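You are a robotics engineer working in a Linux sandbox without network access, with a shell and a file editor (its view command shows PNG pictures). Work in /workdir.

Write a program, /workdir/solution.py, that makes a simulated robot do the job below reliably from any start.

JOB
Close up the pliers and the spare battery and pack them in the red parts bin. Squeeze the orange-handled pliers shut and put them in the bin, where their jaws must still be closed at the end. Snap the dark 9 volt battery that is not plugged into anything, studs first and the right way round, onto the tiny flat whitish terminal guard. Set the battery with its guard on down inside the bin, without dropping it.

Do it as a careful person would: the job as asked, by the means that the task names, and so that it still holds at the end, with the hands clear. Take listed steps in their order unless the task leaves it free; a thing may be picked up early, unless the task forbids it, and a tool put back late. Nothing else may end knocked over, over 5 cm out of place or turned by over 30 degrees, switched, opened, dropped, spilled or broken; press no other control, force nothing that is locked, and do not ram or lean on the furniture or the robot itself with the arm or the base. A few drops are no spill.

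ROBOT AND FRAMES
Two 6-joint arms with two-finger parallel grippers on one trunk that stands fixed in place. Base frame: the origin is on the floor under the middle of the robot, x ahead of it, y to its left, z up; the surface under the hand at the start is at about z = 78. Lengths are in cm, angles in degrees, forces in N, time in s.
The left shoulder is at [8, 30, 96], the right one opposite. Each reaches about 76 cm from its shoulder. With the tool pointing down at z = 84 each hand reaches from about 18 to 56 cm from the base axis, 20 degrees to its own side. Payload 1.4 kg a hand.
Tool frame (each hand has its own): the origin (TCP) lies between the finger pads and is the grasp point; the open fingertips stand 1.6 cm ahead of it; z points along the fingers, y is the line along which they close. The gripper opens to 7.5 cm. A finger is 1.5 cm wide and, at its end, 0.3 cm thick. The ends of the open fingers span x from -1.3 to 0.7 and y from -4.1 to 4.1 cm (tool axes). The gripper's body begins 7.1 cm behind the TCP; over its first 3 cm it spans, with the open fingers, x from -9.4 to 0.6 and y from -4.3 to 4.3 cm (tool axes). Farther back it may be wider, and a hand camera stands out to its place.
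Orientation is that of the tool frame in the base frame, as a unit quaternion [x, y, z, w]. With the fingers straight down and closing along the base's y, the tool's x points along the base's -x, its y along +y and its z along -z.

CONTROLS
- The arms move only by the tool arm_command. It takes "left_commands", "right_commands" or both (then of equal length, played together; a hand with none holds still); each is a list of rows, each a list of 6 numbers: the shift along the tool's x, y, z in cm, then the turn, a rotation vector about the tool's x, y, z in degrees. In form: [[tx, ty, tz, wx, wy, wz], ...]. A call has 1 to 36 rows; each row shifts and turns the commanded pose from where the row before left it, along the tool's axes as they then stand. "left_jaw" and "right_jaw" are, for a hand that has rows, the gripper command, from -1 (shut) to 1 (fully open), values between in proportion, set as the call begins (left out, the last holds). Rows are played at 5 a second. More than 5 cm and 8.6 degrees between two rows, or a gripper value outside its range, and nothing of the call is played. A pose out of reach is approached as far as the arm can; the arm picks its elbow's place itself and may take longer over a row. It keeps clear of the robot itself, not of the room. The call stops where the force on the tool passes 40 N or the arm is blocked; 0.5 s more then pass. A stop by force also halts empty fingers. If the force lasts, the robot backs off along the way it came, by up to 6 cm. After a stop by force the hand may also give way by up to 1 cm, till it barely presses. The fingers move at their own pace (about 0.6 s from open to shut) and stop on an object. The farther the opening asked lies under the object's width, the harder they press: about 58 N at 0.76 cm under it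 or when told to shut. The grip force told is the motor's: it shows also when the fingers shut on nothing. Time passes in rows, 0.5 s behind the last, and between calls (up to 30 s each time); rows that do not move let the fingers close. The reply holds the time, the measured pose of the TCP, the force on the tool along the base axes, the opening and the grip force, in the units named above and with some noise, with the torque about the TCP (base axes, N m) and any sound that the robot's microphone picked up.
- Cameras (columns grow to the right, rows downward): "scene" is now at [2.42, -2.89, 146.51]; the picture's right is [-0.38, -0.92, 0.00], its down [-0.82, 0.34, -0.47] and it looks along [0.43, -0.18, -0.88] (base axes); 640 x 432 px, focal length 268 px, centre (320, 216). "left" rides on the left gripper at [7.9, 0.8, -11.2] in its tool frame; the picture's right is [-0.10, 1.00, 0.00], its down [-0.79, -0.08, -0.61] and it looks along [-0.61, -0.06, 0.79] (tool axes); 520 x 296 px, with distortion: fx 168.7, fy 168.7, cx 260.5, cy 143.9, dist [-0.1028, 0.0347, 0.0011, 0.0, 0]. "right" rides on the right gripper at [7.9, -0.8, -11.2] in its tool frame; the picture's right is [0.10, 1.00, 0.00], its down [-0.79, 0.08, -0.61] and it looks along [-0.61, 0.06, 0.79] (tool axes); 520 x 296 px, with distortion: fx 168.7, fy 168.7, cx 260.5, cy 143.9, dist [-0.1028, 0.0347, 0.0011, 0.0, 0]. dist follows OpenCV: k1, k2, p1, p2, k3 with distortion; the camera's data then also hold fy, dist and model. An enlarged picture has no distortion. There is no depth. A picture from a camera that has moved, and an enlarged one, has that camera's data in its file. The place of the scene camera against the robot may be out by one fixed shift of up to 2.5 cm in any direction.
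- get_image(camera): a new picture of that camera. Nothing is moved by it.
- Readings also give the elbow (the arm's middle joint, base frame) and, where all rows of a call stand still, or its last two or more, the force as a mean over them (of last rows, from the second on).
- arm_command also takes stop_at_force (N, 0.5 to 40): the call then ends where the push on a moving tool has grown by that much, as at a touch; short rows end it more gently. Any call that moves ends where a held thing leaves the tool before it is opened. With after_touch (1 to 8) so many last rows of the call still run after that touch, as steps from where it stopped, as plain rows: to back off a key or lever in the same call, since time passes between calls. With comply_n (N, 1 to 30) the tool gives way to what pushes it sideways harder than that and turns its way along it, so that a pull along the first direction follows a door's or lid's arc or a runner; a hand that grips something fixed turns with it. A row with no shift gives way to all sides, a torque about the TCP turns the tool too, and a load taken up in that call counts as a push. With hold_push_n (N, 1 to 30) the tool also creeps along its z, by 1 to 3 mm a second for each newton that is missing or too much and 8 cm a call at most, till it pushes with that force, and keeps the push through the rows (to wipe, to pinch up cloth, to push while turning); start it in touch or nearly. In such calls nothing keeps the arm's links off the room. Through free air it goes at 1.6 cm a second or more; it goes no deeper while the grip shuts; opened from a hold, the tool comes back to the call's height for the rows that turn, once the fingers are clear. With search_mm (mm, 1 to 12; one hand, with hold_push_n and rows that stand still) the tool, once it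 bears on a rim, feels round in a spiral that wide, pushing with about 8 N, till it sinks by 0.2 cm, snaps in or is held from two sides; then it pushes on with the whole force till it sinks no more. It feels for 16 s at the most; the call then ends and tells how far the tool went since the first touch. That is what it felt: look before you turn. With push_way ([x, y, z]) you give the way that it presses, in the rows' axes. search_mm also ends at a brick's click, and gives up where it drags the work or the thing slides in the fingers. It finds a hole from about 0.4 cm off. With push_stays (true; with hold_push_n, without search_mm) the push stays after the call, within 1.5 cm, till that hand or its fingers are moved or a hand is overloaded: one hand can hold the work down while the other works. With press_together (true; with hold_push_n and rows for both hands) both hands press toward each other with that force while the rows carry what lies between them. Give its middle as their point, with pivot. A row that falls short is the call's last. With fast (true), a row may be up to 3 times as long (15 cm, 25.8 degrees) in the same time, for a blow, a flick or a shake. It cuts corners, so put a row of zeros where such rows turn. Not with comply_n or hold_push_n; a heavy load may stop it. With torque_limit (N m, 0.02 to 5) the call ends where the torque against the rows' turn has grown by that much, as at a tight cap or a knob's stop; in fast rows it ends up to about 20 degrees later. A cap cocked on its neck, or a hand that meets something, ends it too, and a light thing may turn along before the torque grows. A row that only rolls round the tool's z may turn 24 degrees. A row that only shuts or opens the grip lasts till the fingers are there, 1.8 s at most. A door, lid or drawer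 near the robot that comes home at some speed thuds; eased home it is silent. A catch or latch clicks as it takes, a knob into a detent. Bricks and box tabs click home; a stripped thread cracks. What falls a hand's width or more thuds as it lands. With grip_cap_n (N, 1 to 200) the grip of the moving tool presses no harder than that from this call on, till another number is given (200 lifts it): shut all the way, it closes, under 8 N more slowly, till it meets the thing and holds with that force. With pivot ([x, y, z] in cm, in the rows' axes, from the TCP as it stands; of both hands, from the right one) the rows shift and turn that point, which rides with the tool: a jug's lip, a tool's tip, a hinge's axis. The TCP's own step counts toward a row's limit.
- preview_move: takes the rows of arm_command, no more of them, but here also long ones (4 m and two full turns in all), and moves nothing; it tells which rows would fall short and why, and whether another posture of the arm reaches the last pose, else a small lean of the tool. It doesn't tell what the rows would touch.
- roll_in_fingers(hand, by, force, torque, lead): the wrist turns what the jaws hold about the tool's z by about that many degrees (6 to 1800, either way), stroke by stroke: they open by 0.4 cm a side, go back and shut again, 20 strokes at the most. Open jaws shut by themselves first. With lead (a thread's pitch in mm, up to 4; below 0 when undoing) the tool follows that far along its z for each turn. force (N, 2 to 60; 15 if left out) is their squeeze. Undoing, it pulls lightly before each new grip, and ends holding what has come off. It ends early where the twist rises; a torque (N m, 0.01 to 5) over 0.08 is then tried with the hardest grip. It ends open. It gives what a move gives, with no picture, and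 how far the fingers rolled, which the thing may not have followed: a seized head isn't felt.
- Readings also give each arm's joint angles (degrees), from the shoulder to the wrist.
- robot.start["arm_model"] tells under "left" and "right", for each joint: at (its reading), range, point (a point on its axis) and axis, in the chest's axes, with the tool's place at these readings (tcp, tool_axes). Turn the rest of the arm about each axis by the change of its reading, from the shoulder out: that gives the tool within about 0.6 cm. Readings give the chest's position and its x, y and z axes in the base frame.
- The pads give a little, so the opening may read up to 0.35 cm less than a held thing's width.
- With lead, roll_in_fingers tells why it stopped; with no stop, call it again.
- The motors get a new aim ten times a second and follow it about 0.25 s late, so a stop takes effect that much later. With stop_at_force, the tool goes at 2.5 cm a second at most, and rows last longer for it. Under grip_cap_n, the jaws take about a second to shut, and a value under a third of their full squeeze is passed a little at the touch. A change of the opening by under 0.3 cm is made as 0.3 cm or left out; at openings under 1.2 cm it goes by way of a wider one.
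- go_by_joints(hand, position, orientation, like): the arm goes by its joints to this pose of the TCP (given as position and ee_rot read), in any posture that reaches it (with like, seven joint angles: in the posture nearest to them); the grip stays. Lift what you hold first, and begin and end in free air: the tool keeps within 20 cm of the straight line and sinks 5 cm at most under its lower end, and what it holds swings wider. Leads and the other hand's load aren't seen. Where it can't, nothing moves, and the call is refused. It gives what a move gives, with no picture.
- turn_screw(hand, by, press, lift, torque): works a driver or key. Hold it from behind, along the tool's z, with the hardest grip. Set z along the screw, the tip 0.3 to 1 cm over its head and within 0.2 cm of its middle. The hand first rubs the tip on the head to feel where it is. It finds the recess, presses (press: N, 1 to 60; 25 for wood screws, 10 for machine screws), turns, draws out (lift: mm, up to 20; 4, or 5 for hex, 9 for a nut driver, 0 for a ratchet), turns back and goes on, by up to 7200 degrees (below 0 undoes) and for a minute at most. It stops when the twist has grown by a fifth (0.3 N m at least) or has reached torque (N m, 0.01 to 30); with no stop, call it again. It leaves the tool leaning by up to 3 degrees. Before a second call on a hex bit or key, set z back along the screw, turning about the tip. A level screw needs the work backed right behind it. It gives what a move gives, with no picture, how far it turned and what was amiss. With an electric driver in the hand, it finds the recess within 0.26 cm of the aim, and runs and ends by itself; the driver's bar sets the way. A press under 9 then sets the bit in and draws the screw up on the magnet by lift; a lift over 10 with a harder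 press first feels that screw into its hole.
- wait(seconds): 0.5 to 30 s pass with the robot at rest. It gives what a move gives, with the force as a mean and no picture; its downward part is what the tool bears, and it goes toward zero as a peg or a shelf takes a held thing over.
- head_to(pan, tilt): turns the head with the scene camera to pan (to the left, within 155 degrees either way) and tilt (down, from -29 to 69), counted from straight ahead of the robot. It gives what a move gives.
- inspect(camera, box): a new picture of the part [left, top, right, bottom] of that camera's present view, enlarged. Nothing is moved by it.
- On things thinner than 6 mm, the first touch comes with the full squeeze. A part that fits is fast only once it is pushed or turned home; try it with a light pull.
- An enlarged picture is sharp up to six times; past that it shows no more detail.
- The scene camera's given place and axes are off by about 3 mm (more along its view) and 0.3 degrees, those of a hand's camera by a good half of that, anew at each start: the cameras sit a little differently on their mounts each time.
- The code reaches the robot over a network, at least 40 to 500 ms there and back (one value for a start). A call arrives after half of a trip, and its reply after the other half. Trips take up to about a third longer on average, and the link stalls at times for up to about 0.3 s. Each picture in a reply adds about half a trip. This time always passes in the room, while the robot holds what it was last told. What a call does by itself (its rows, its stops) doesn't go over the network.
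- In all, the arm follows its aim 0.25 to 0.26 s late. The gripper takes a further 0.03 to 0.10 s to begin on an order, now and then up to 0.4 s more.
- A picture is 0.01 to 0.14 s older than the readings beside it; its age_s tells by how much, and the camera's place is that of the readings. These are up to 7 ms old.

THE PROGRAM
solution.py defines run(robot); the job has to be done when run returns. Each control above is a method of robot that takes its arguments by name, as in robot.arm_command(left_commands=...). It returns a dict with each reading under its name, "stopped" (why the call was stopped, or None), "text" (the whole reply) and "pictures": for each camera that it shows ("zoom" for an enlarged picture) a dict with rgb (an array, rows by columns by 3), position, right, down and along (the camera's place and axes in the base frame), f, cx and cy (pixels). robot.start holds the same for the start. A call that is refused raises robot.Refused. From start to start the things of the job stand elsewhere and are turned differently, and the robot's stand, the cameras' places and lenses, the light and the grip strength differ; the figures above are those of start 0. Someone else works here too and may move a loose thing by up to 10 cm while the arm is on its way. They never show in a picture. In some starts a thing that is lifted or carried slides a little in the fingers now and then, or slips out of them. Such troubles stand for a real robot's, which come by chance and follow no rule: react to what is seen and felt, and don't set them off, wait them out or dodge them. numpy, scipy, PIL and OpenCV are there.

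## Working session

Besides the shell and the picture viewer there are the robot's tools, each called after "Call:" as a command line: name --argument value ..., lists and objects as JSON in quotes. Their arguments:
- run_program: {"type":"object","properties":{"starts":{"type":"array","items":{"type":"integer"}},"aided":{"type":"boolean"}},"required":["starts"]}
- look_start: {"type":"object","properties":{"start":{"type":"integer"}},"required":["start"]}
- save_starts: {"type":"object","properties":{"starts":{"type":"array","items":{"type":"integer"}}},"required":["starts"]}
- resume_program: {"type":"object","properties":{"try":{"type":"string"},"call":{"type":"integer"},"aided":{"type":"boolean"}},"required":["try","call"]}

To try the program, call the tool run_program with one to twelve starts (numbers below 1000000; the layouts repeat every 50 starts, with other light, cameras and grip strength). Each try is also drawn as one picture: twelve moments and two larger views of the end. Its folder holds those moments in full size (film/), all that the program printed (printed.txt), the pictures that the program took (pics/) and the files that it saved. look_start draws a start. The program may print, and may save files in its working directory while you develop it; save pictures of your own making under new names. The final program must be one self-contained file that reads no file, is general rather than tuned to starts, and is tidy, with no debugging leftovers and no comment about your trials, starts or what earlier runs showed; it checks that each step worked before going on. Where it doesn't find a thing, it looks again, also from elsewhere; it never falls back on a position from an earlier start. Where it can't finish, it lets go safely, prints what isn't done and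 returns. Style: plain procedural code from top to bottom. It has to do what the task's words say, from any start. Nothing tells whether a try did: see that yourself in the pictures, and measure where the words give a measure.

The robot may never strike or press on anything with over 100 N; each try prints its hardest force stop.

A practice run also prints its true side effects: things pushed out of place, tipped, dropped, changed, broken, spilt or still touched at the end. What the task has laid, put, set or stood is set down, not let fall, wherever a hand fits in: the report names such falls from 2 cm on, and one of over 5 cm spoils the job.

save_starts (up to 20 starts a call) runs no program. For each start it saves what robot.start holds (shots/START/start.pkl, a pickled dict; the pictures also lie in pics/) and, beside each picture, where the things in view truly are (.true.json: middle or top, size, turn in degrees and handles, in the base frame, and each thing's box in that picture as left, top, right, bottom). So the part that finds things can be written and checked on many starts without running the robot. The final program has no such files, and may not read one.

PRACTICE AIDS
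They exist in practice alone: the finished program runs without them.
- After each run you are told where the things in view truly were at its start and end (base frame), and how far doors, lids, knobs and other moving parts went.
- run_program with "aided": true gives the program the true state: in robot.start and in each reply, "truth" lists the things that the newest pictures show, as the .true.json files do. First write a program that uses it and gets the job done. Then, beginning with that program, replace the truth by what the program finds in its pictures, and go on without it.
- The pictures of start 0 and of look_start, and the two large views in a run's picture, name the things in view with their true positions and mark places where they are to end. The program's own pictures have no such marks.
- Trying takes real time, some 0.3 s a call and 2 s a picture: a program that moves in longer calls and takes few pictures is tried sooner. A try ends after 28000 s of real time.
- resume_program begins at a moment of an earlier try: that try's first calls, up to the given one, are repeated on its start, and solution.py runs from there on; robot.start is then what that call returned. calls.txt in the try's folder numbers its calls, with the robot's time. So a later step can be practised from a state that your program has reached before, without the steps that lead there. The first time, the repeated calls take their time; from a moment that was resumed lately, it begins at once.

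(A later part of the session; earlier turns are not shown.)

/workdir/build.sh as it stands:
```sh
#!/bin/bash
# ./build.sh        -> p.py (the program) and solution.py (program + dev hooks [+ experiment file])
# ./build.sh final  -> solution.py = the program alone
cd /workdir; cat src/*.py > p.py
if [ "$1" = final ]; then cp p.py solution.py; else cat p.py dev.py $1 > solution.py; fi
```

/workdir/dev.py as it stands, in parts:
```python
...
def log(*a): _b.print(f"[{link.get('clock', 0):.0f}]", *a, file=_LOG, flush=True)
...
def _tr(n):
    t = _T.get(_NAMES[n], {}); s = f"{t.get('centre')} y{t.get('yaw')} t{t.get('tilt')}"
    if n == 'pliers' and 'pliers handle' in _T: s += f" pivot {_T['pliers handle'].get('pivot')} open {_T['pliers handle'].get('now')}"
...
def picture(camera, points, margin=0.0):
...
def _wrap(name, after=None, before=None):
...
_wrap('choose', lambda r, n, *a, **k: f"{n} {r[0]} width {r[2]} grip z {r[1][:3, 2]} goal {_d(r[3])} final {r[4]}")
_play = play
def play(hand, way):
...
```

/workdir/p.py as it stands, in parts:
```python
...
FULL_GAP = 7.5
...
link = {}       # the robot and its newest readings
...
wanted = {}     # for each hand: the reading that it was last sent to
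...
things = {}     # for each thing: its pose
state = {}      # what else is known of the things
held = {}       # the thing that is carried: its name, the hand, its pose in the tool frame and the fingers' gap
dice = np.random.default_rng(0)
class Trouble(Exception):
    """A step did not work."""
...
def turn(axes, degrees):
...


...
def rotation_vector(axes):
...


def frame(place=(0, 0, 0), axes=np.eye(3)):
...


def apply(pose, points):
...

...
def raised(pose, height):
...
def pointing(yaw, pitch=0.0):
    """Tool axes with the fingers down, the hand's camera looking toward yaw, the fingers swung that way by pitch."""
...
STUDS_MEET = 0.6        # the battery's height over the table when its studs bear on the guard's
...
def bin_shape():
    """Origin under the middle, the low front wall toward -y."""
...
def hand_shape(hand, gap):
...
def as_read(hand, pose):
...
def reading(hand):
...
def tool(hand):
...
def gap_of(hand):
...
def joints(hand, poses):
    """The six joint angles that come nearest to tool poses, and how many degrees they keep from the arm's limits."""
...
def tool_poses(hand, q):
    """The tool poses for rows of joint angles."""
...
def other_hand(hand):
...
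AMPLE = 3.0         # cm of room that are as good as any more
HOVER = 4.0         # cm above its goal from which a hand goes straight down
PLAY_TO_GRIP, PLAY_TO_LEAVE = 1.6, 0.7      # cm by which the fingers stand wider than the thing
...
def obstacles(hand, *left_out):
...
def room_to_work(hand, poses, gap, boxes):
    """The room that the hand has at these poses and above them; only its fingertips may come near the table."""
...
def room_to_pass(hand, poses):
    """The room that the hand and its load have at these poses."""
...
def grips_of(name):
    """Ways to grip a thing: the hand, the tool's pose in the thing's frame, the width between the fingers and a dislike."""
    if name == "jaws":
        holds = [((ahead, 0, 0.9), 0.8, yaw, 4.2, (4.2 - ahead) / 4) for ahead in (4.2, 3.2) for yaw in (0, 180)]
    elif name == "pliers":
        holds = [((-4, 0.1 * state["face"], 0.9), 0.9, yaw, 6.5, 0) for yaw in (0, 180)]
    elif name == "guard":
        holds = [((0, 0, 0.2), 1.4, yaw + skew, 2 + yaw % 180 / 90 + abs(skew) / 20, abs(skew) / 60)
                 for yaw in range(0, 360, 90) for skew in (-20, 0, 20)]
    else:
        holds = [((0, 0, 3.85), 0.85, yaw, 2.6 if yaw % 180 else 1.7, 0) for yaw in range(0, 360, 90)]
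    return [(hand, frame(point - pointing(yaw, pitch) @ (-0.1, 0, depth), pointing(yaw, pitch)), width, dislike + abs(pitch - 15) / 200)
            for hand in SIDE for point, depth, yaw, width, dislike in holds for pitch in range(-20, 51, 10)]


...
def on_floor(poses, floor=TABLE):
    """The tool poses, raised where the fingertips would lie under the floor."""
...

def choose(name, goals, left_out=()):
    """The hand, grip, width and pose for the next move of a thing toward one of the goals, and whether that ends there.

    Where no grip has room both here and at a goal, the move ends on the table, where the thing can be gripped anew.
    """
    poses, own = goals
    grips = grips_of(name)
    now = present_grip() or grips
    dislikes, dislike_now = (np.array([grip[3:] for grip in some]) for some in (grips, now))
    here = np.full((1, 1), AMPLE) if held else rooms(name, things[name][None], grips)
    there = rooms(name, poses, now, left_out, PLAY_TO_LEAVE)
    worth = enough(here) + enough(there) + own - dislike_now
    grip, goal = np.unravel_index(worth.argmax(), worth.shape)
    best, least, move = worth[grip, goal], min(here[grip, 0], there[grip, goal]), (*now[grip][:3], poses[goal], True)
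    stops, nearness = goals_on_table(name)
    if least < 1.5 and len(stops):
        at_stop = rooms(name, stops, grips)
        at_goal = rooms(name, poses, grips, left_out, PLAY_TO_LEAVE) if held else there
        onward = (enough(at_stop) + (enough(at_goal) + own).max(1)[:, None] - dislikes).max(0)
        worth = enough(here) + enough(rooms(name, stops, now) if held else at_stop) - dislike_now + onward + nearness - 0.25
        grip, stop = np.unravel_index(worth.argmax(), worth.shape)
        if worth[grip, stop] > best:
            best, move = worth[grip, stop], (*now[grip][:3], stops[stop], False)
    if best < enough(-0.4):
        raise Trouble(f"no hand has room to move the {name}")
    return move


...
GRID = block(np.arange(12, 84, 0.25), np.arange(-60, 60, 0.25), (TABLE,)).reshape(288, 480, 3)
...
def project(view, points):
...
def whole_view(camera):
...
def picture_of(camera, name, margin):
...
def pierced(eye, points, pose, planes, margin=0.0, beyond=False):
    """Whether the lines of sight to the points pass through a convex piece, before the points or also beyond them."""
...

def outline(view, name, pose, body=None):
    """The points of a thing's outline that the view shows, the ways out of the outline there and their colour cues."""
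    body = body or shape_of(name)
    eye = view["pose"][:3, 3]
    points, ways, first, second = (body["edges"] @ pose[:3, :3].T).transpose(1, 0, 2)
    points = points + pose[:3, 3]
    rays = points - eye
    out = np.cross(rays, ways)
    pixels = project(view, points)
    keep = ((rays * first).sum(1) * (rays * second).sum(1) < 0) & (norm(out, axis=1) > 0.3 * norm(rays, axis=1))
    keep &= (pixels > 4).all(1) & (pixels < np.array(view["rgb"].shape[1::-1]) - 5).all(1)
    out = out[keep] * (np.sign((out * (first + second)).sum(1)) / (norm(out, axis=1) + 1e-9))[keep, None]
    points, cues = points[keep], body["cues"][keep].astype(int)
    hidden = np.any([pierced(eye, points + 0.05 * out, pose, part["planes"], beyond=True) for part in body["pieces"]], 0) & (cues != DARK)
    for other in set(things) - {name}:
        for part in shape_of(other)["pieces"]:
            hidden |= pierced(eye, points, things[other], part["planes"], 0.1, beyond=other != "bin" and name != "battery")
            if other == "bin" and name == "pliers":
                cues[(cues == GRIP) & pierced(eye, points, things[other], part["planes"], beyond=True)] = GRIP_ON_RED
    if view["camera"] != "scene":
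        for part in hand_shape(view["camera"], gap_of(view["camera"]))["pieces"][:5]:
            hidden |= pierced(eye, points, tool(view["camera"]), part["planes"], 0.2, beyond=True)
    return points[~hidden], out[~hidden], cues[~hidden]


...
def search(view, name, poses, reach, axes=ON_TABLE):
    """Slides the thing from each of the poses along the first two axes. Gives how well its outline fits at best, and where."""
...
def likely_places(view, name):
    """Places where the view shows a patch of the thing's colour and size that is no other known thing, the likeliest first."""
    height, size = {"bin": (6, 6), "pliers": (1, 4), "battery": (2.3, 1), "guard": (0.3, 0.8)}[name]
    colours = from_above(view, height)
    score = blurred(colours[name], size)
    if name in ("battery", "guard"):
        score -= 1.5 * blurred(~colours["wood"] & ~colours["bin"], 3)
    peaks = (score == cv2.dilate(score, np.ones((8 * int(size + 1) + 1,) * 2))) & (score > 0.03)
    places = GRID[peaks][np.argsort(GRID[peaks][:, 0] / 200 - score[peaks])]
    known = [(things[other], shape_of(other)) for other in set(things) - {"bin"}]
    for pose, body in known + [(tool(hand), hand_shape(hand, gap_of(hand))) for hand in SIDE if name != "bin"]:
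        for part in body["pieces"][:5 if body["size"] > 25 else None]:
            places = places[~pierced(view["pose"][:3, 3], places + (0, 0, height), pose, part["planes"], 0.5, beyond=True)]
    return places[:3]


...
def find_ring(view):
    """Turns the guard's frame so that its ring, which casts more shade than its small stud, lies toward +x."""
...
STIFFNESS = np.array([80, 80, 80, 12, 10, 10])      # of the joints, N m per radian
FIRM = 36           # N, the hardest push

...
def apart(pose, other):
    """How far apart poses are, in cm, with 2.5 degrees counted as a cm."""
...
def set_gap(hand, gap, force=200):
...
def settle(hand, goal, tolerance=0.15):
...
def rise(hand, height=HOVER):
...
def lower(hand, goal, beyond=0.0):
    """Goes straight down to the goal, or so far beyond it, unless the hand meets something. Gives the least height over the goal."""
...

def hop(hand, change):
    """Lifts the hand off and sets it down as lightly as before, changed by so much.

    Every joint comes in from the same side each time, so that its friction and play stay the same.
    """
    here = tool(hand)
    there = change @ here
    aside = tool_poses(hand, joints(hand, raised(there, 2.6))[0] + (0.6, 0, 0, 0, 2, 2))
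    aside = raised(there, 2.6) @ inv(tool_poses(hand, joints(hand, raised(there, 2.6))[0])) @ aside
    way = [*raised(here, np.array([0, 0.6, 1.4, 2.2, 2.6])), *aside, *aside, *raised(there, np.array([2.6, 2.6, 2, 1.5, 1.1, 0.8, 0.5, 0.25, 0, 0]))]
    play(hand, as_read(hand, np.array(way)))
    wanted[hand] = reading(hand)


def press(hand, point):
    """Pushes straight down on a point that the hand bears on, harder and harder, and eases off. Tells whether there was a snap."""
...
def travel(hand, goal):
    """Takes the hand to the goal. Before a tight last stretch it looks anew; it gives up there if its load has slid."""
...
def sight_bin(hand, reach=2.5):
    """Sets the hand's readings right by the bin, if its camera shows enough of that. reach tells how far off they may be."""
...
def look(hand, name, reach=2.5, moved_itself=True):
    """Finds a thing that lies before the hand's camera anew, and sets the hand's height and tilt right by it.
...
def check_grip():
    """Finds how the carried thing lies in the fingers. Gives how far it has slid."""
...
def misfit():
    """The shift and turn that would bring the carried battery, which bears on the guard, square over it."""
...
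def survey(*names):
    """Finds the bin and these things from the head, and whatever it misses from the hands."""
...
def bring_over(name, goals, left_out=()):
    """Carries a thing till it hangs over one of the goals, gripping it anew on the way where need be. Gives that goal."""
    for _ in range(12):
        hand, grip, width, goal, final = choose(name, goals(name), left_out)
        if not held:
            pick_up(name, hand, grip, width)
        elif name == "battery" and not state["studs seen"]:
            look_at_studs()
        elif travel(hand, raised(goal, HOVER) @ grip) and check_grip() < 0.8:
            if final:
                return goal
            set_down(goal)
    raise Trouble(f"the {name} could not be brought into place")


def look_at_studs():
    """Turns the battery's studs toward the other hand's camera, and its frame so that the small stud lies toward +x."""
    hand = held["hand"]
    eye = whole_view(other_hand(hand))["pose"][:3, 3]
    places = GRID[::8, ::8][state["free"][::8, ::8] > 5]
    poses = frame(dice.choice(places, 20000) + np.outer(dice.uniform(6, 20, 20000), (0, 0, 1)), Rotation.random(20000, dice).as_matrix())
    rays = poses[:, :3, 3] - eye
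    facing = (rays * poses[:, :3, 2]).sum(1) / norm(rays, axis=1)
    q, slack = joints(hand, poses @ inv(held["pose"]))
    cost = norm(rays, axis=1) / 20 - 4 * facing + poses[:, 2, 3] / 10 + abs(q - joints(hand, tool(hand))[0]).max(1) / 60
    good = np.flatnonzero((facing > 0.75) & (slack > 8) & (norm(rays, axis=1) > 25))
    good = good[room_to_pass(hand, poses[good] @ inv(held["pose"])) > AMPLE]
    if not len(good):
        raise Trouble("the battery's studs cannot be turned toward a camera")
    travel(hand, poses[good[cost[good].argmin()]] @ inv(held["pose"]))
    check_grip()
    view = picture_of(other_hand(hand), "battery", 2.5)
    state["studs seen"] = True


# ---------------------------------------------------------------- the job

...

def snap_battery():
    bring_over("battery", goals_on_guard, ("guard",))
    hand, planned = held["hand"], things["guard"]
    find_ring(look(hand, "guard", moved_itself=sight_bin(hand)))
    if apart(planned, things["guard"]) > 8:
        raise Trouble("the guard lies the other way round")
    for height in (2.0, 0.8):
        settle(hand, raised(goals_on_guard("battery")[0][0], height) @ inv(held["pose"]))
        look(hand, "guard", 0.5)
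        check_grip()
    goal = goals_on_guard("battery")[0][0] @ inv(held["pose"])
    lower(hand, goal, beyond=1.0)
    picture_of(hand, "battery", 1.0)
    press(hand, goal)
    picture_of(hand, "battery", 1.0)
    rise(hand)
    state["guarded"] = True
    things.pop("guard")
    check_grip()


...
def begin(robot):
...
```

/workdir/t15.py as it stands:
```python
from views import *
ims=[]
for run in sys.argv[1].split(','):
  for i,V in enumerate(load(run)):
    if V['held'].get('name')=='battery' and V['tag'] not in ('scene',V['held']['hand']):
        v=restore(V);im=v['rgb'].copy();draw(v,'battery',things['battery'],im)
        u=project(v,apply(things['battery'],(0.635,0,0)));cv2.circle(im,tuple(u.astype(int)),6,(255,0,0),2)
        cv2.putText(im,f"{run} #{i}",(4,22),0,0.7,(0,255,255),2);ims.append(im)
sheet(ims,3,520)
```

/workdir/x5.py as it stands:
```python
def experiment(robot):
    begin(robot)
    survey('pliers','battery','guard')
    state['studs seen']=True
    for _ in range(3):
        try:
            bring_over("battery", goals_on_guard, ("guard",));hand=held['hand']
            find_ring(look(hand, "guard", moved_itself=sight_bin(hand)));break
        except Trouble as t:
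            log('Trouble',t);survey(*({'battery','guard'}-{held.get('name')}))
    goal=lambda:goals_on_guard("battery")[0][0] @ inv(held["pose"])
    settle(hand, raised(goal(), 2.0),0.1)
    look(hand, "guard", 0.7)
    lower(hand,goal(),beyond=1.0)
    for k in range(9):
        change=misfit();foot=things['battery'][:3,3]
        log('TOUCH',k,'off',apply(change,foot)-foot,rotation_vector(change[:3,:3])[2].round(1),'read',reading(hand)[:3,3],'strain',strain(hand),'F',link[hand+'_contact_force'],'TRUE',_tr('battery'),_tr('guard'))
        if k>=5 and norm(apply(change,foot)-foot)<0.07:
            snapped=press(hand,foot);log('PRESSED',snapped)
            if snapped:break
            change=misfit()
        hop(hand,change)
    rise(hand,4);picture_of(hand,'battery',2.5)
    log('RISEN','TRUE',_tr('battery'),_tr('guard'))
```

View /workdir/start0/pics/000_scene.png

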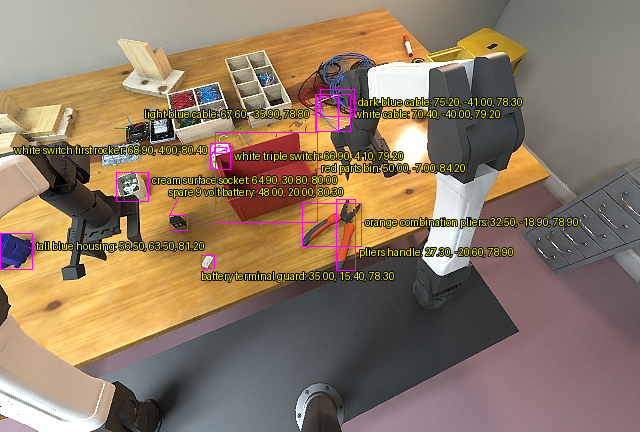

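```bash
cd /workdir && python3 t15.py 016_start0,016_start1,016_start12,016_start14,016_start22,016_start7,015_start0,015_start13,015_start7 && python3 tab.py | head -45 | cut -c1-170
```

```text
0 P [32.5, -18.9, 78.9] -66.0 [20.3, 5.8, 1.8] [33.0, -23.3, 78.9] 30.0 G [35.0, 15.4, 78.3] 137.0 [3.0, 2.0, 0.6] B [48.0, 20.0, 80.3] -90.0 [2.6, 1.7, 4.6] BIN [50.0, -
1 P [36.5, -14.1, 78.9] -100.0 [20.3, 5.8, 1.8] [34.5, -18.1, 78.9] 30.0 G [41.7, 16.2, 78.3] 106.0 [3.0, 2.0, 0.6] B [53.0, 20.0, 80.3] -90.0 [2.6, 1.7, 4.6] BIN [52.6, 
2 P [34.8, -15.1, 78.9] -32.0 [20.3, 5.8, 1.8] [37.7, -18.4, 78.9] 30.0 G [48.8, 21.9, 78.3] -33.0 [3.0, 2.0, 0.6] B [53.0, 25.0, 80.3] -90.0 [2.6, 1.7, 4.6] BIN [55.0, -
3 P [36.8, -23.0, 78.9] -86.0  [35.8, -27.3, 78.9] 30.0 G [48.4, -1.7, 78.3] 179.0  B [58.0, 15.0, 80.3] -90.0  BIN [59.6, -6.5, 84.2] 3.0  [-21.0, 47.4] 88.51 255 168.7
4 P [42.8, -25.1, 78.9] -108.0  [40.3, -28.8, 78.9] 30.0 G [46.6, -2.2, 78.3] -14.0  B [58.0, 15.0, 80.3] -90.0  BIN [59.6, -13.8, 84.2] 0.0  [-9.4, 47.7] 88.55 264 168.7
5 P [48.9, -28.1, 78.9] -150.0  [44.6, -29.1, 78.9] 30.0 G [44.9, 9.8, 78.3] 46.0  B [58.0, 20.0, 80.3] -90.0  BIN [59.5, -4.9, 84.2] 8.0  [1.4, 58.9] 88.73 255 168.7
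6 P [38.0, -33.5, 78.9] -104.0  [35.8, -37.3, 78.9] 30.0 G [26.3, 9.6, 78.3] -159.0  B [48.0, 15.0, 80.3] -90.0  BIN [50.0, -9.5, 84.2] 178.0  [0.2, 64.5] 88.59 242 168.7
7 P [39.0, -17.2, 78.9] -106.0  [36.6, -20.9, 78.9] 30.0 G [44.0, 10.8, 78.3] -63.0  B [53.0, 20.0, 80.3] -90.0  BIN [55.0, -7.0, 84.2] 0.0  [-20.2, 65.6] 88.57 276 168.7
8 P [35.1, -16.3, 78.9] -46.0  [37.1, -20.2, 78.9] 30.0 G [36.7, 6.4, 78.3] -52.0  B [53.0, 20.0, 80.3] -90.0  BIN [54.3, -3.4, 84.2] -4.0  [-22.9, 61.9] 88.5 278 168.7
9 P [35.7, -19.0, 78.9] -30.0  [38.7, -22.2, 78.9] 30.0 G [38.2, 7.2, 78.3] -5.0  B [53.0, 20.0, 80.3] -90.0  BIN [55.0, -7.0, 84.2] 0.0  [-12.9, 64.1] 88.58 251 168.7
10 P [38.4, -23.9, 78.9] -122.0  [35.1, -26.8, 78.9] 30.0 G [41.5, 14.8, 78.3] 60.0  B [58.0, 20.0, 80.3] -90.0  BIN [60.0, -7.0, 84.2] 0.0  [-12.4, 60.4] 88.59 309 168.7
11 P [41.2, -11.4, 78.9] -82.0  [40.5, -15.8, 78.9] 30.0 G [60.1, 12.5, 78.3] 157.0  B [63.0, 20.0, 80.3] -90.0  BIN [65.0, -7.0, 84.2] 0.0  [-3.5, 62.0] 88.48 251 168.7
12 P [37.0, -22.7, 78.9] -79.0  [36.6, -27.1, 78.9] 30.0 G [36.8, 5.4, 78.3] -140.0  B [53.0, 20.0, 80.3] -90.0  BIN [53.4, -11.2, 84.2] 178.0  [2.4, 58.6] 88.6 303 168.7
13 P [38.4, -17.1, 78.9] -70.0  [38.6, -21.5, 78.9] 30.0 G [42.5, 7.8, 78.3] 4.0  B [53.0, 15.0, 80.3] -90.0  BIN [55.0, -12.0, 84.2] 0.0  [-10.5, 55.5] 88.55 300 168.7
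14 P [43.2, -13.1, 78.9] -98.0  [41.3, -17.1, 78.9] 30.0 G [38.5, 16.9, 78.3] 139.0  B [58.0, 20.0, 80.3] -90.0  BIN [60.0, -7.0, 84.2] 0.0  [-9.6, 61.9] 88.49 271 168.7
15 P [32.0, -17.8, 78.9] -135.0  [28.1, -19.9, 78.9] 30.0 G [44.5, 12.1, 78.3] 9.0  B [48.0, 20.0, 80.3] -90.0  BIN [50.0, -7.0, 84.2] 0.0  [-6.6, 67.5] 88.54 251 168.7
16 P [31.4, -13.5, 78.9] -43.0  [33.6, -17.3, 78.9] 30.0 G [34.0, 9.9, 78.3] 1.0  B [48.0, 20.0, 80.3] -90.0  BIN [50.0, -7.0, 84.2] 0.0  [-21.7, 60.4] 88.55 301 168.7
17 P [34.3, -11.9, 78.9] -96.0  [32.6, -16.0, 78.9] 30.0 G [38.1, 3.5, 78.3] 115.0  B [53.0, 20.0, 80.3] -90.0  BIN [55.0, -7.0, 84.2] 0.0  [16.6, 57.5] 89.08 284 168.7
18 P [35.3, -14.1, 78.9] -93.0  [33.8, -18.3, 78.9] 30.0 G [39.6, 14.5, 78.3] -145.0  B [53.0, 20.0, 80.3] -90.0  BIN [54.1, -3.7, 84.2] -6.0  [-2.6, 63.5] 88.47 296 168.
19 P [41.3, -15.8, 78.9] -90.0  [40.0, -20.0, 78.9] 30.0 G [34.7, 15.6, 78.3] -22.0  B [53.0, 20.0, 80.3] -90.0  BIN [55.3, -6.2, 84.2] 3.0  [6.1, 57.2] 88.5 315 168.7
20 P [34.4, -26.6, 78.9] -63.0  [35.2, -31.0, 78.9] 30.0 G [39.5, 7.0, 78.3] 180.0  B [53.0, 15.0, 80.3] -90.0  BIN [55.9, -11.7, 84.2] 180.0  [-26.6, 64.9] 88.47 284 168
21 P [33.4, -13.6, 78.9] -76.0  [33.1, -18.0, 78.9] 30.0 G [46.3, 16.8, 78.3] 8.0  B [53.0, 20.0, 80.3] -90.0  BIN [55.0, -7.0, 84.2] 0.0  [-6.9, 53.1] 88.52 246 168.7
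22 P [37.4, -15.5, 78.9] -95.0  [35.8, -19.6, 78.9] 30.0 G [43.0, 4.3, 78.3] 51.0  B [53.0, 20.0, 80.3] -90.0  BIN [55.0, -7.0, 84.2] 0.0  [-19.1, 64.4] 88.56 301 168.7
23 P [39.4, -20.3, 78.9] -71.0  [39.6, -24.7, 78.9] 30.0 G [49.5, 8.2, 78.3] -129.0  B [58.0, 25.0, 80.3] -90.0  BIN [60.0, -2.0, 84.2] 0.0  [-16.6, 59.2] 88.52 315 168.7
24 P [40.6, -22.8, 78.9] -160.0  [36.2, -23.0, 78.9] 30.0 G [56.3, 9.4, 78.3] -151.0  B [58.0, 15.0, 80.3] -90.0  BIN [60.0, -12.0, 84.2] 0.0  [-4.3, 60.4] 88.55 331 168.
25 P [41.3, -11.4, 78.9] -90.0  [40.1, -15.7, 78.9] 30.0 G [38.1, 15.7, 78.3] 11.0  B [58.0, 25.0, 80.3] -90.0  BIN [57.7, -0.8, 84.2] 173.0  [15.1, 63.8] 88.55 274 168.7
26 P [38.4, -14.6, 78.9] -69.0  [38.8, -19.0, 78.9] 30.0 G [42.8, 13.2, 78.3] 42.0  B [58.0, 25.0, 80.3] -90.0  BIN [60.0, -2.0, 84.2] 0.0  [-1.5, 50.2] 88.55 282 168.7
27 P [39.2, -19.8, 78.9] -72.0  [39.3, -24.2, 78.9] 30.0 G [45.7, 20.3, 78.3] 36.0  B [53.0, 25.0, 80.3] -90.0  BIN [55.0, -2.0, 84.2] 0.0  [-6.2, 54.4] 88.61 289 168.7
28 P [42.0, -10.9, 78.9] -83.0  [41.3, -15.3, 78.9] 30.0 G [52.5, 18.5, 78.3] -153.0  B [58.0, 20.0, 80.3] -90.0  BIN [59.7, -1.8, 84.2] 172.0  [-21.9, 58.5] 88.56 283 16
29 P [41.4, -12.5, 78.9] -97.0  [39.7, -16.6, 78.9] 30.0 G [53.8, 11.8, 78.3] -54.0  B [58.0, 20.0, 80.3] -90.0  BIN [59.1, -4.3, 84.2] 10.0  [-3.8, 50.8] 88.56 270 168.7
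30 P [39.5, -28.8, 78.9] -74.0  [39.5, -33.2, 78.9] 30.0 G [37.4, 11.9, 78.3] 56.0  B [58.0, 15.0, 80.3] -90.0  BIN [60.0, -12.0, 84.2] 0.0  [-20.2, 59.4] 88.43 250 168.7
31 P [35.4, -8.0, 78.9] -48.0  [37.3, -12.0, 78.9] 30.0 G [40.0, 15.1, 78.3] -157.0  B [53.0, 25.0, 80.3] -90.0  BIN [54.8, 10.3, 84.2] 0.0  [-1.6, 59.8] 88.68 317 168.7
32 P [33.1, -21.3, 78.9] -101.0  [31.1, -25.2, 78.9] 30.0 G [37.1, 5.9, 78.3] -77.0  B [48.0, 15.0, 80.3] -90.0  BIN [47.3, -10.6, 84.2] 0.0  [-17.8, 68.8] 89.13 260 168.
33 P [38.1, -19.4, 78.9] -79.0  [37.7, -23.8, 78.9] 30.0 G [52.8, 12.0, 78.3] -41.0  B [58.0, 20.0, 80.3] -90.0  BIN [59.0, -8.6, 84.2] 6.0  [-21.5, 48.5] 88.59 257 168.7
34 P [28.9, -28.5, 78.9] -128.0  [25.3, -31.1, 78.9] 30.0 G [37.0, 0.4, 78.3] -167.0  B [48.0, 15.0, 80.3] -90.0  BIN [49.1, -15.3, 84.2] -170.0  [-3.7, 59.8] 88.53 311 1
35 P [39.5, -7.2, 78.9] -90.0  [38.2, -11.4, 78.9] 30.0 G [48.4, 15.9, 78.3] -157.0  B [53.0, 25.0, 80.3] -90.0  BIN [55.0, -2.0, 84.2] 0.0  [6.0, 51.9] 88.57 259 168.7
36 P [35.2, -7.7, 78.9] -38.0  [37.7, -11.3, 78.9] 30.0 G [41.7, 7.3, 78.3] -134.0  B [53.0, 25.0, 80.3] -90.0  BIN [55.0, -2.0, 84.2] 0.0  [23.4, 57.4] 88.52 246 168.7
37 P [42.4, -13.6, 78.9] -67.0  [42.9, -18.0, 78.9] 30.0 G [58.0, 12.2, 78.3] 144.0  B [63.0, 20.0, 80.3] -90.0  BIN [63.9, -8.0, 84.2] 176.0  [9.5, 50.7] 88.52 309 168.7
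38 P [35.4, -10.1, 78.9] -45.0  [37.5, -14.0, 78.9] 30.0 G [42.3, 4.2, 78.3] 91.0  B [53.0, 20.0, 80.3] -90.0  BIN [55.0, -7.0, 84.2] 0.0  [5.0, 64.7] 88.52 253 168.7
39 P [34.3, -9.7, 78.9] -116.0  [31.3, -13.0, 78.9] 30.0 G [46.1, 12.1, 78.3] -6.0  B [53.0, 25.0, 80.3] -90.0  BIN [55.0, -2.0, 84.2] 0.0  [-11.5, 52.0] 89.16 252 168.7
{'pliers handle', 'dark blue cable', 'short red wire', 'white switch third rocker', 'white triple switch', 'white cable', 'battery terminal guard', 'red parts bin', 'sing
```

View /workdir/v/a.png

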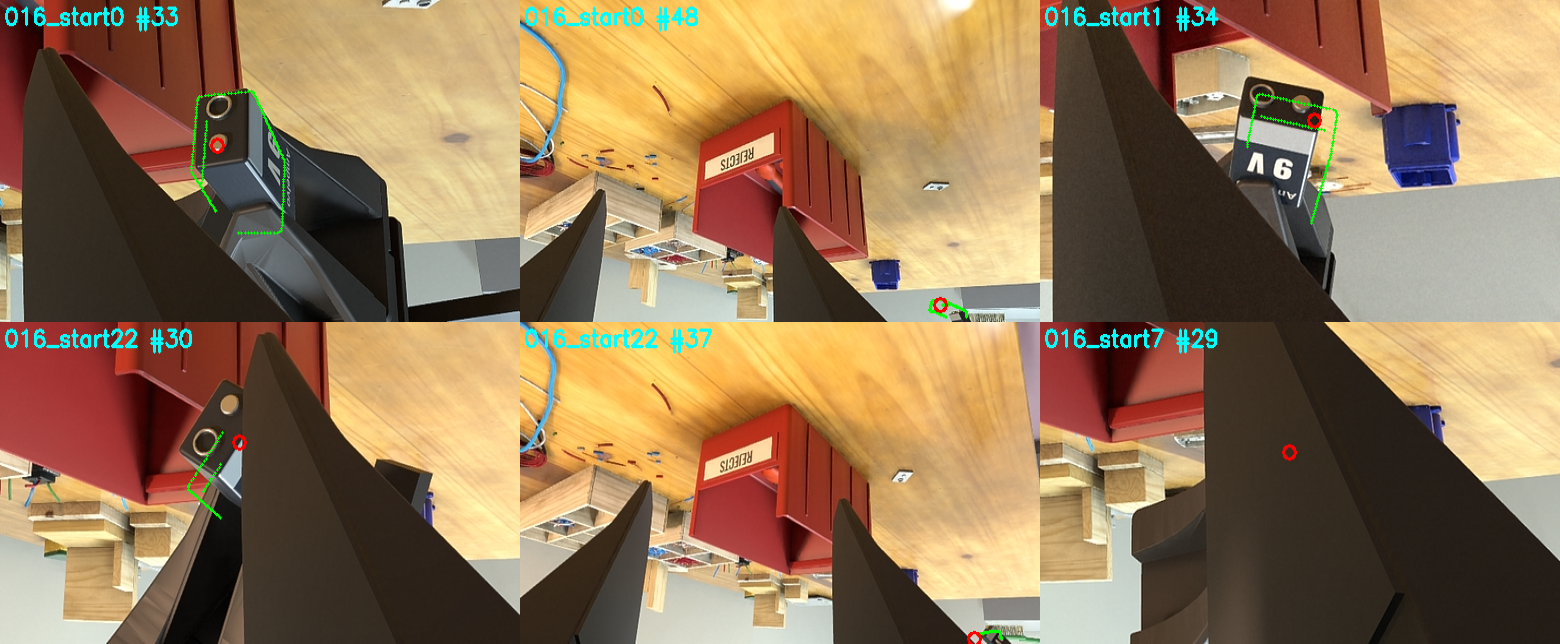

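```bash
cd /workdir && cp -r src bak/src_$(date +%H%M) && python3 - <<'E'
import re
def sub(f,a,b):
    s=open(f).read(); assert s.count(a)==1,(f,a,s.count(a)); open(f,'w').write(s.replace(a,b))
def func(f,name,new):
    s=open(f).read(); m=re.search(r'^def '+name+r'\(.*?(?=^\n\n|\Z)',s,re.S|re.M); assert m,name
    open(f,'w').write(s[:m.start()]+new.strip('\n')+'\n'+s[m.end():])
open('ed.py','w').write('''import re
def sub(f,a,b):
    f='src/'+f+'.py' if '.' not in f else f
    s=open(f).read(); assert s.count(a)==1,(f,a,s.count(a)); open(f,'w').write(s.replace(a,b))
def func(f,name,new):
    f='src/'+f+'.py' if '.' not in f else f
    s=open(f).read(); m=re.search(r'^def '+name+r'\\(.*?\\n(?=\\n\\n|\\Z)',s,re.S|re.M); assert m,name
    open(f,'w').write(s[:m.start()]+new.strip('\\n')+'\\n'+s[m.end():])
''')
E
python3 - <<'E'
import os;os.chdir('/workdir')
from ed import *
sub('d_motion','FIRM = 36 ','FIRM = 33 ')
func('d_motion','hop','''
def hop(hand, change):
    """Lifts the hand off and sets it down as lightly as before, changed by so much.

    The shoulder lifts alone till its play is taken up, or the wrist would drag what lies under the hand.
    Every joint comes in from the same side each time, so that its friction and play stay the same.
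    """
    up = joints(hand, raised(tool(hand), np.array([0, 0.5, 1, 1.5, 2])))[0]
    down = joints(hand, raised(change @ tool(hand), np.array([2.6, 2.6, 2.6, 2.6, 2, 1.5, 1.1, 0.8, 0.5, 0.25, 0, 0])))[0]
    down[:2] += (0.6, 0, 0, 0, 2, 2)
    play(hand, as_read(hand, tool_poses(hand, np.vstack([up[0] + (up - up[0]) * (0, 1, 0, 0, 0, 0), down]))))
    wanted[hand] = reading(hand)
''')
func('f_job','snap_battery','''
def seat_battery(tilt):
    """Sets the battery's studs on the guard's, hops till they stand square and presses. Tells whether they snapped."""
    hand = held["hand"]
    seated = frame((0, 0, STUDS_MEET), turn("xy", tilt)) @ inv(held["pose"])
    settle(hand, raised(things["guard"] @ seated, 2), 0.1)
    look(hand, "guard", 0.7)
    lower(hand, things["guard"] @ seated, beyond=1.0)
    snapped = False
    for _ in range(6):
        change, foot = misfit(), things["battery"][:3, 3]
        if norm(apply(change, foot) - foot) < 0.07 and norm(rotation_vector(change[:3, :3])) < 4:
            snapped = press(hand, foot)
            break
        hop(hand, change)
    hop(hand, frame((0, 0, 1.5)))
    rise(hand, HOVER - 1.5)
    return snapped


def snap_battery():
    bring_over("battery", goals_on_guard, ("guard",))
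    hand, planned = held["hand"], things["guard"]
    find_ring(look(hand, "guard", moved_itself=sight_bin(hand)))
    if apart(planned, things["guard"]) > 8:
        raise Trouble("the guard lies the other way round")
    for tilt in ((0, 0), (0, 0), (5, 0), (-5, 0), (0, 5), (0, -5)):
        if seat_battery(tilt):
            state["guarded"] = True
            things.pop("guard")
            check_grip()
            return
        check_grip()
        look(hand, "guard")
    raise Trouble("the battery does not snap onto the guard")
''')
func('f_job','look_at_studs','''
def look_at_studs():
    """Turns the battery's studs toward the other hand's camera, and its frame so that the small stud lies toward +x."""
    hand, camera = held["hand"], other_hand(held["hand"])
    set_gap(camera, 1.5)
    places = GRID[::8, ::8][state["free"][::8, ::8] > 5]
    poses = frame(dice.choice(places, 20000) + np.outer(dice.uniform(5, 20, 20000), (0, 0, 1)), Rotation.random(20000, dice).as_matrix())
    rays = poses[:, :3, 3] - whole_view(camera)["pose"][:3, 3]
    facing = (rays * poses[:, :3, 2]).sum(1) / norm(rays, axis=1)
    q, slack = joints(hand, poses @ inv(held["pose"]))
    cost = norm(rays, axis=1) / 20 - 4 * facing + poses[:, 2, 3] / 10 + abs(q - joints(hand, tool(hand))[0]).max(1) / 60
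    good = np.flatnonzero((facing > 0.75) & (slack > 8) & (norm(rays, axis=1) > 25) & in_sight(camera, poses[:, :3, 3]))
    good = good[room_to_pass(hand, poses[good] @ inv(held["pose"])) > AMPLE]
    if not len(good):
        raise Trouble("the battery's studs cannot be turned toward a camera")
    travel(hand, poses[good[cost[good].argmin()]] @ inv(held["pose"]))
    check_grip()
    view = picture(camera, things["battery"][None, :3, 3], 4.5)
    set_gap(camera, FULL_GAP)
    state["studs seen"] = True
''')
sub('c_sight','''def outline(view''','''def in_sight(camera, points):
    """Whether a hand's camera shows the points, well clear of its own fingers and of the bin."""
    view = whole_view(camera)
    shown = (abs(project(view, points) / view["centre"] - 1) < 0.75).all(1)
    for pose, body, margin in ((tool(camera), hand_shape(camera, gap_of(camera)), 0.8), (things["bin"], bin_shape(), 3)):
        for part in body["pieces"][:5]:
            shown &= ~pierced(view["pose"][:3, 3], points, pose, part["planes"], margin)
    return shown


def outline(view''')
sub('b_plan','''    return [(hand, frame(point - pointing(yaw, pitch) @ (-0.1, 0, depth), pointing(yaw, pitch)), width, dislike + abs(pitch - 15) / 200)
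            for hand in SIDE for point, depth, yaw, width, dislike in holds for pitch in range(-20, 51, 10)]''',
'''    pitches = (-40, *range(-20, 61, 10)) if name == "battery" else range(-20, 51, 10)
    return [(hand, frame(point - pointing(yaw, pitch) @ (-0.1, 0, depth), pointing(yaw, pitch)), width, dislike + abs(pitch - 15) / 200)
            for hand in SIDE for point, depth, yaw, width, dislike in holds for pitch in pitches]''')
func('b_plan','rooms','''
def rooms(name, poses, grips, onto=None, play=PLAY_TO_GRIP):
    """The room for each grip (rows) with the thing at each of the poses (columns), and the fingers open by so much more.

    To set it onto another thing, the camera must see past it and the wrist must stand over it, which limits the pitch.
    """
    boxes = {hand: obstacles(hand, name, onto) for hand in {grip[0] for grip in grips}}
    room = np.array([room_to_work(hand, on_floor(poses @ grip), min(width + play, FULL_GAP), boxes[hand])
                     for hand, grip, width, _ in grips])
    pitches = np.degrees(np.arcsin([[-grip[1][2, 0]] for grip in grips]))
    return np.minimum(room, (24 - abs(pitches - 17)) / 5) if onto else room
''')
for f in ('b_plan','f_job'):
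    s=open(f'src/{f}.py').read()
    s=s.replace('goals, left_out=())','goals, onto=None)').replace('now, left_out,','now, onto,').replace('grips, left_out,','grips, onto,').replace('goals(name), left_out)','goals(name), onto)').replace('("guard",))','"guard")')
    open(f'src/{f}.py','w').write(s)
open('x5.py','w').write('''def experiment(robot):
    begin(robot)
    for _ in range(3):
        try:
            survey(*({'pliers','battery','guard'}-{held.get('name')}))
            snap_battery();break
        except Trouble as t:
            log('Trouble',t)
    picture_of(held['hand'],'battery',6)
''')
sub('dev.py','_play = play','''_wrap('misfit', lambda r: f"off {apply(r, things['battery'][:3, 3]) - things['battery'][:3, 3]} yaw {rotation_vector(r[:3, :3])[2]:.1f} F {link[held['hand'] + '_contact_force']} TRUE {_tr('battery')} {_tr('guard')}")
_wrap('press', lambda r, *a: f"{r}")
_play = play''')
E
grep -n "left_out" src/*.py; ./build.sh x5.py; cat t8.py; cat t12.py
```

```text
src/b_plan.py:101:def obstacles(hand, *left_out):
src/b_plan.py:102:    boxes = [box for name, pose in things.items() if name not in left_out for box in boxes_of(name, pose)]
from off import *
def setup(s):
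    reset();things.update(truth(s));bx=round((things['battery'][0,3]+2))
    m=(GRID[...,0]>bx-27)&(GRID[...,0]<bx+8)
    state['free']=cv2.distanceTransform(m.astype('u1'),cv2.DIST_L2,5)/4
def desc(X):
    L=inv(things['bin'])@X
    return f"{L[:2,3]} y{yaw(L):.0f} t{np.degrees(np.arccos(min(L[2,2],1))):.0f}"
def bring(name,goals,left_out=()):
    out=''
    for k in range(3):
        t=time.time()
        try:h,g,w,goal,final=choose(name,goals(),left_out)
        except Trouble as e: return out+' FAIL '+str(e)
        G=[(h,g,w,0)]
        here=rooms(name,things[name][None],G)[0,0];there=rooms(name,goal[None],G,left_out,0.7)[0,0]
        own=distance(goal,shape_of(name)['points'],obstacles('left',name,*left_out))[0]
        out+=f" | {h[0]} w{w} p{np.degrees(np.arccos(-g[2,2])):.0f} {here:.1f}/{there:.1f}/{own:.1f} {desc(goal)} {time.time()-t:.0f}s"
        things[name]=goal
        if final:return out
    return out+' LOOP'
if __name__=='__main__':
  for s in range(int(sys.argv[1]),int(sys.argv[2])):
    setup(s)
    G=grips_of('jaws');r=rooms('pliers',things['pliers'][None],G)[:,0]
    line=f"{s} jaws {r.max():.1f}"
    state['opening']=0
    line+=' P'+bring('pliers',lambda:goals_in_bin('pliers'))
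    things['pliers']=levelled('pliers',things['pliers'])
    line+='\n     G %.1f snap %.1f'%(rooms('guard',things['guard'][None],grips_of('guard')).max(),rooms('battery',raised(things['guard'],0.6)[None],grips_of('battery'),('guard',),0).max())
    line+=' S'+bring('battery',lambda:(raised(things['guard'],0.6)[None],np.array([3.]),np.zeros(1)),('guard',))
    things.pop('guard');state['guarded']=True
    line+='\n     B'+bring('battery',lambda:goals_in_bin('battery'))
    print(line,flush=True)
from off import *
from scipy.optimize import least_squares
np.set_printoptions(precision=2)
reset()
def tw(A,B):
    s,a=difference(A,B);return np.concatenate([s,a],-1)
for s in (7,0,13):
    data,B,model=pickle.load(open(f'runs/015_start{s}/data.pkl','rb'));shift=B[:3,3]-truth(s)['bin'][:3,3]
    D=[d for d in data if d['tag']=='pose' and d['seen'] is not None]
    read=np.array([d['read'] for d in D]);seen=moved(np.array([d['seen'] for d in D]),-shift)
    q=joints('right',read)[0]
    E=tw(read,seen)
    qm=np.array([d['q'] for d in D])[:,[0,1,3,4,5,6]];qm[:,4]=90-qm[:,4]
    lag=qm-joints('right',np.array([d['cmd'] for d in D]))[0]
    W=np.array([1,1,1,.3,.3,.3])
    def rep(tag,f,n,pr):
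        r=least_squares(lambda x:np.r_[(tw(f(x),seen)*W).ravel(),x/pr*0.2],np.zeros(n),loss='soft_l1',f_scale=.3)
        R=tw(f(r.x),seen);print(s,tag,'med abs',np.median(abs(R),0),'rms',np.sqrt((R**2).mean(0)),r.x)
        return R
    rep('const',lambda x:frame(read[:,:3,3]+x[:3],rotation(x[3:])@read[:,:3,:3]),6,np.full(6,5.))
    rep('joint',lambda x:tool_poses('right',q+x),6,np.full(6,5.))
    R=rep('joint+cam',lambda x:moved(tool_poses('right',q+x[:6])@frame(x[6:9],rotation(x[9:12])),x[12:15]),15,np.r_[[5.]*6,[.3]*3,[.5]*3,[.3]*3])
    rep('const+tool',lambda x:frame(read[:,:3,3]+x[:3],rotation(x[3:6])@read[:,:3,:3])@frame(x[6:9],rotation(x[9:12])),12,np.full(12,5.))
    R=rep('joint+lag',lambda x:tool_poses('right',q+x[:6]+x[6:]*np.sign(lag)),12,np.full(12,5.))
    print((joints('right',seen)[0]-q))
```

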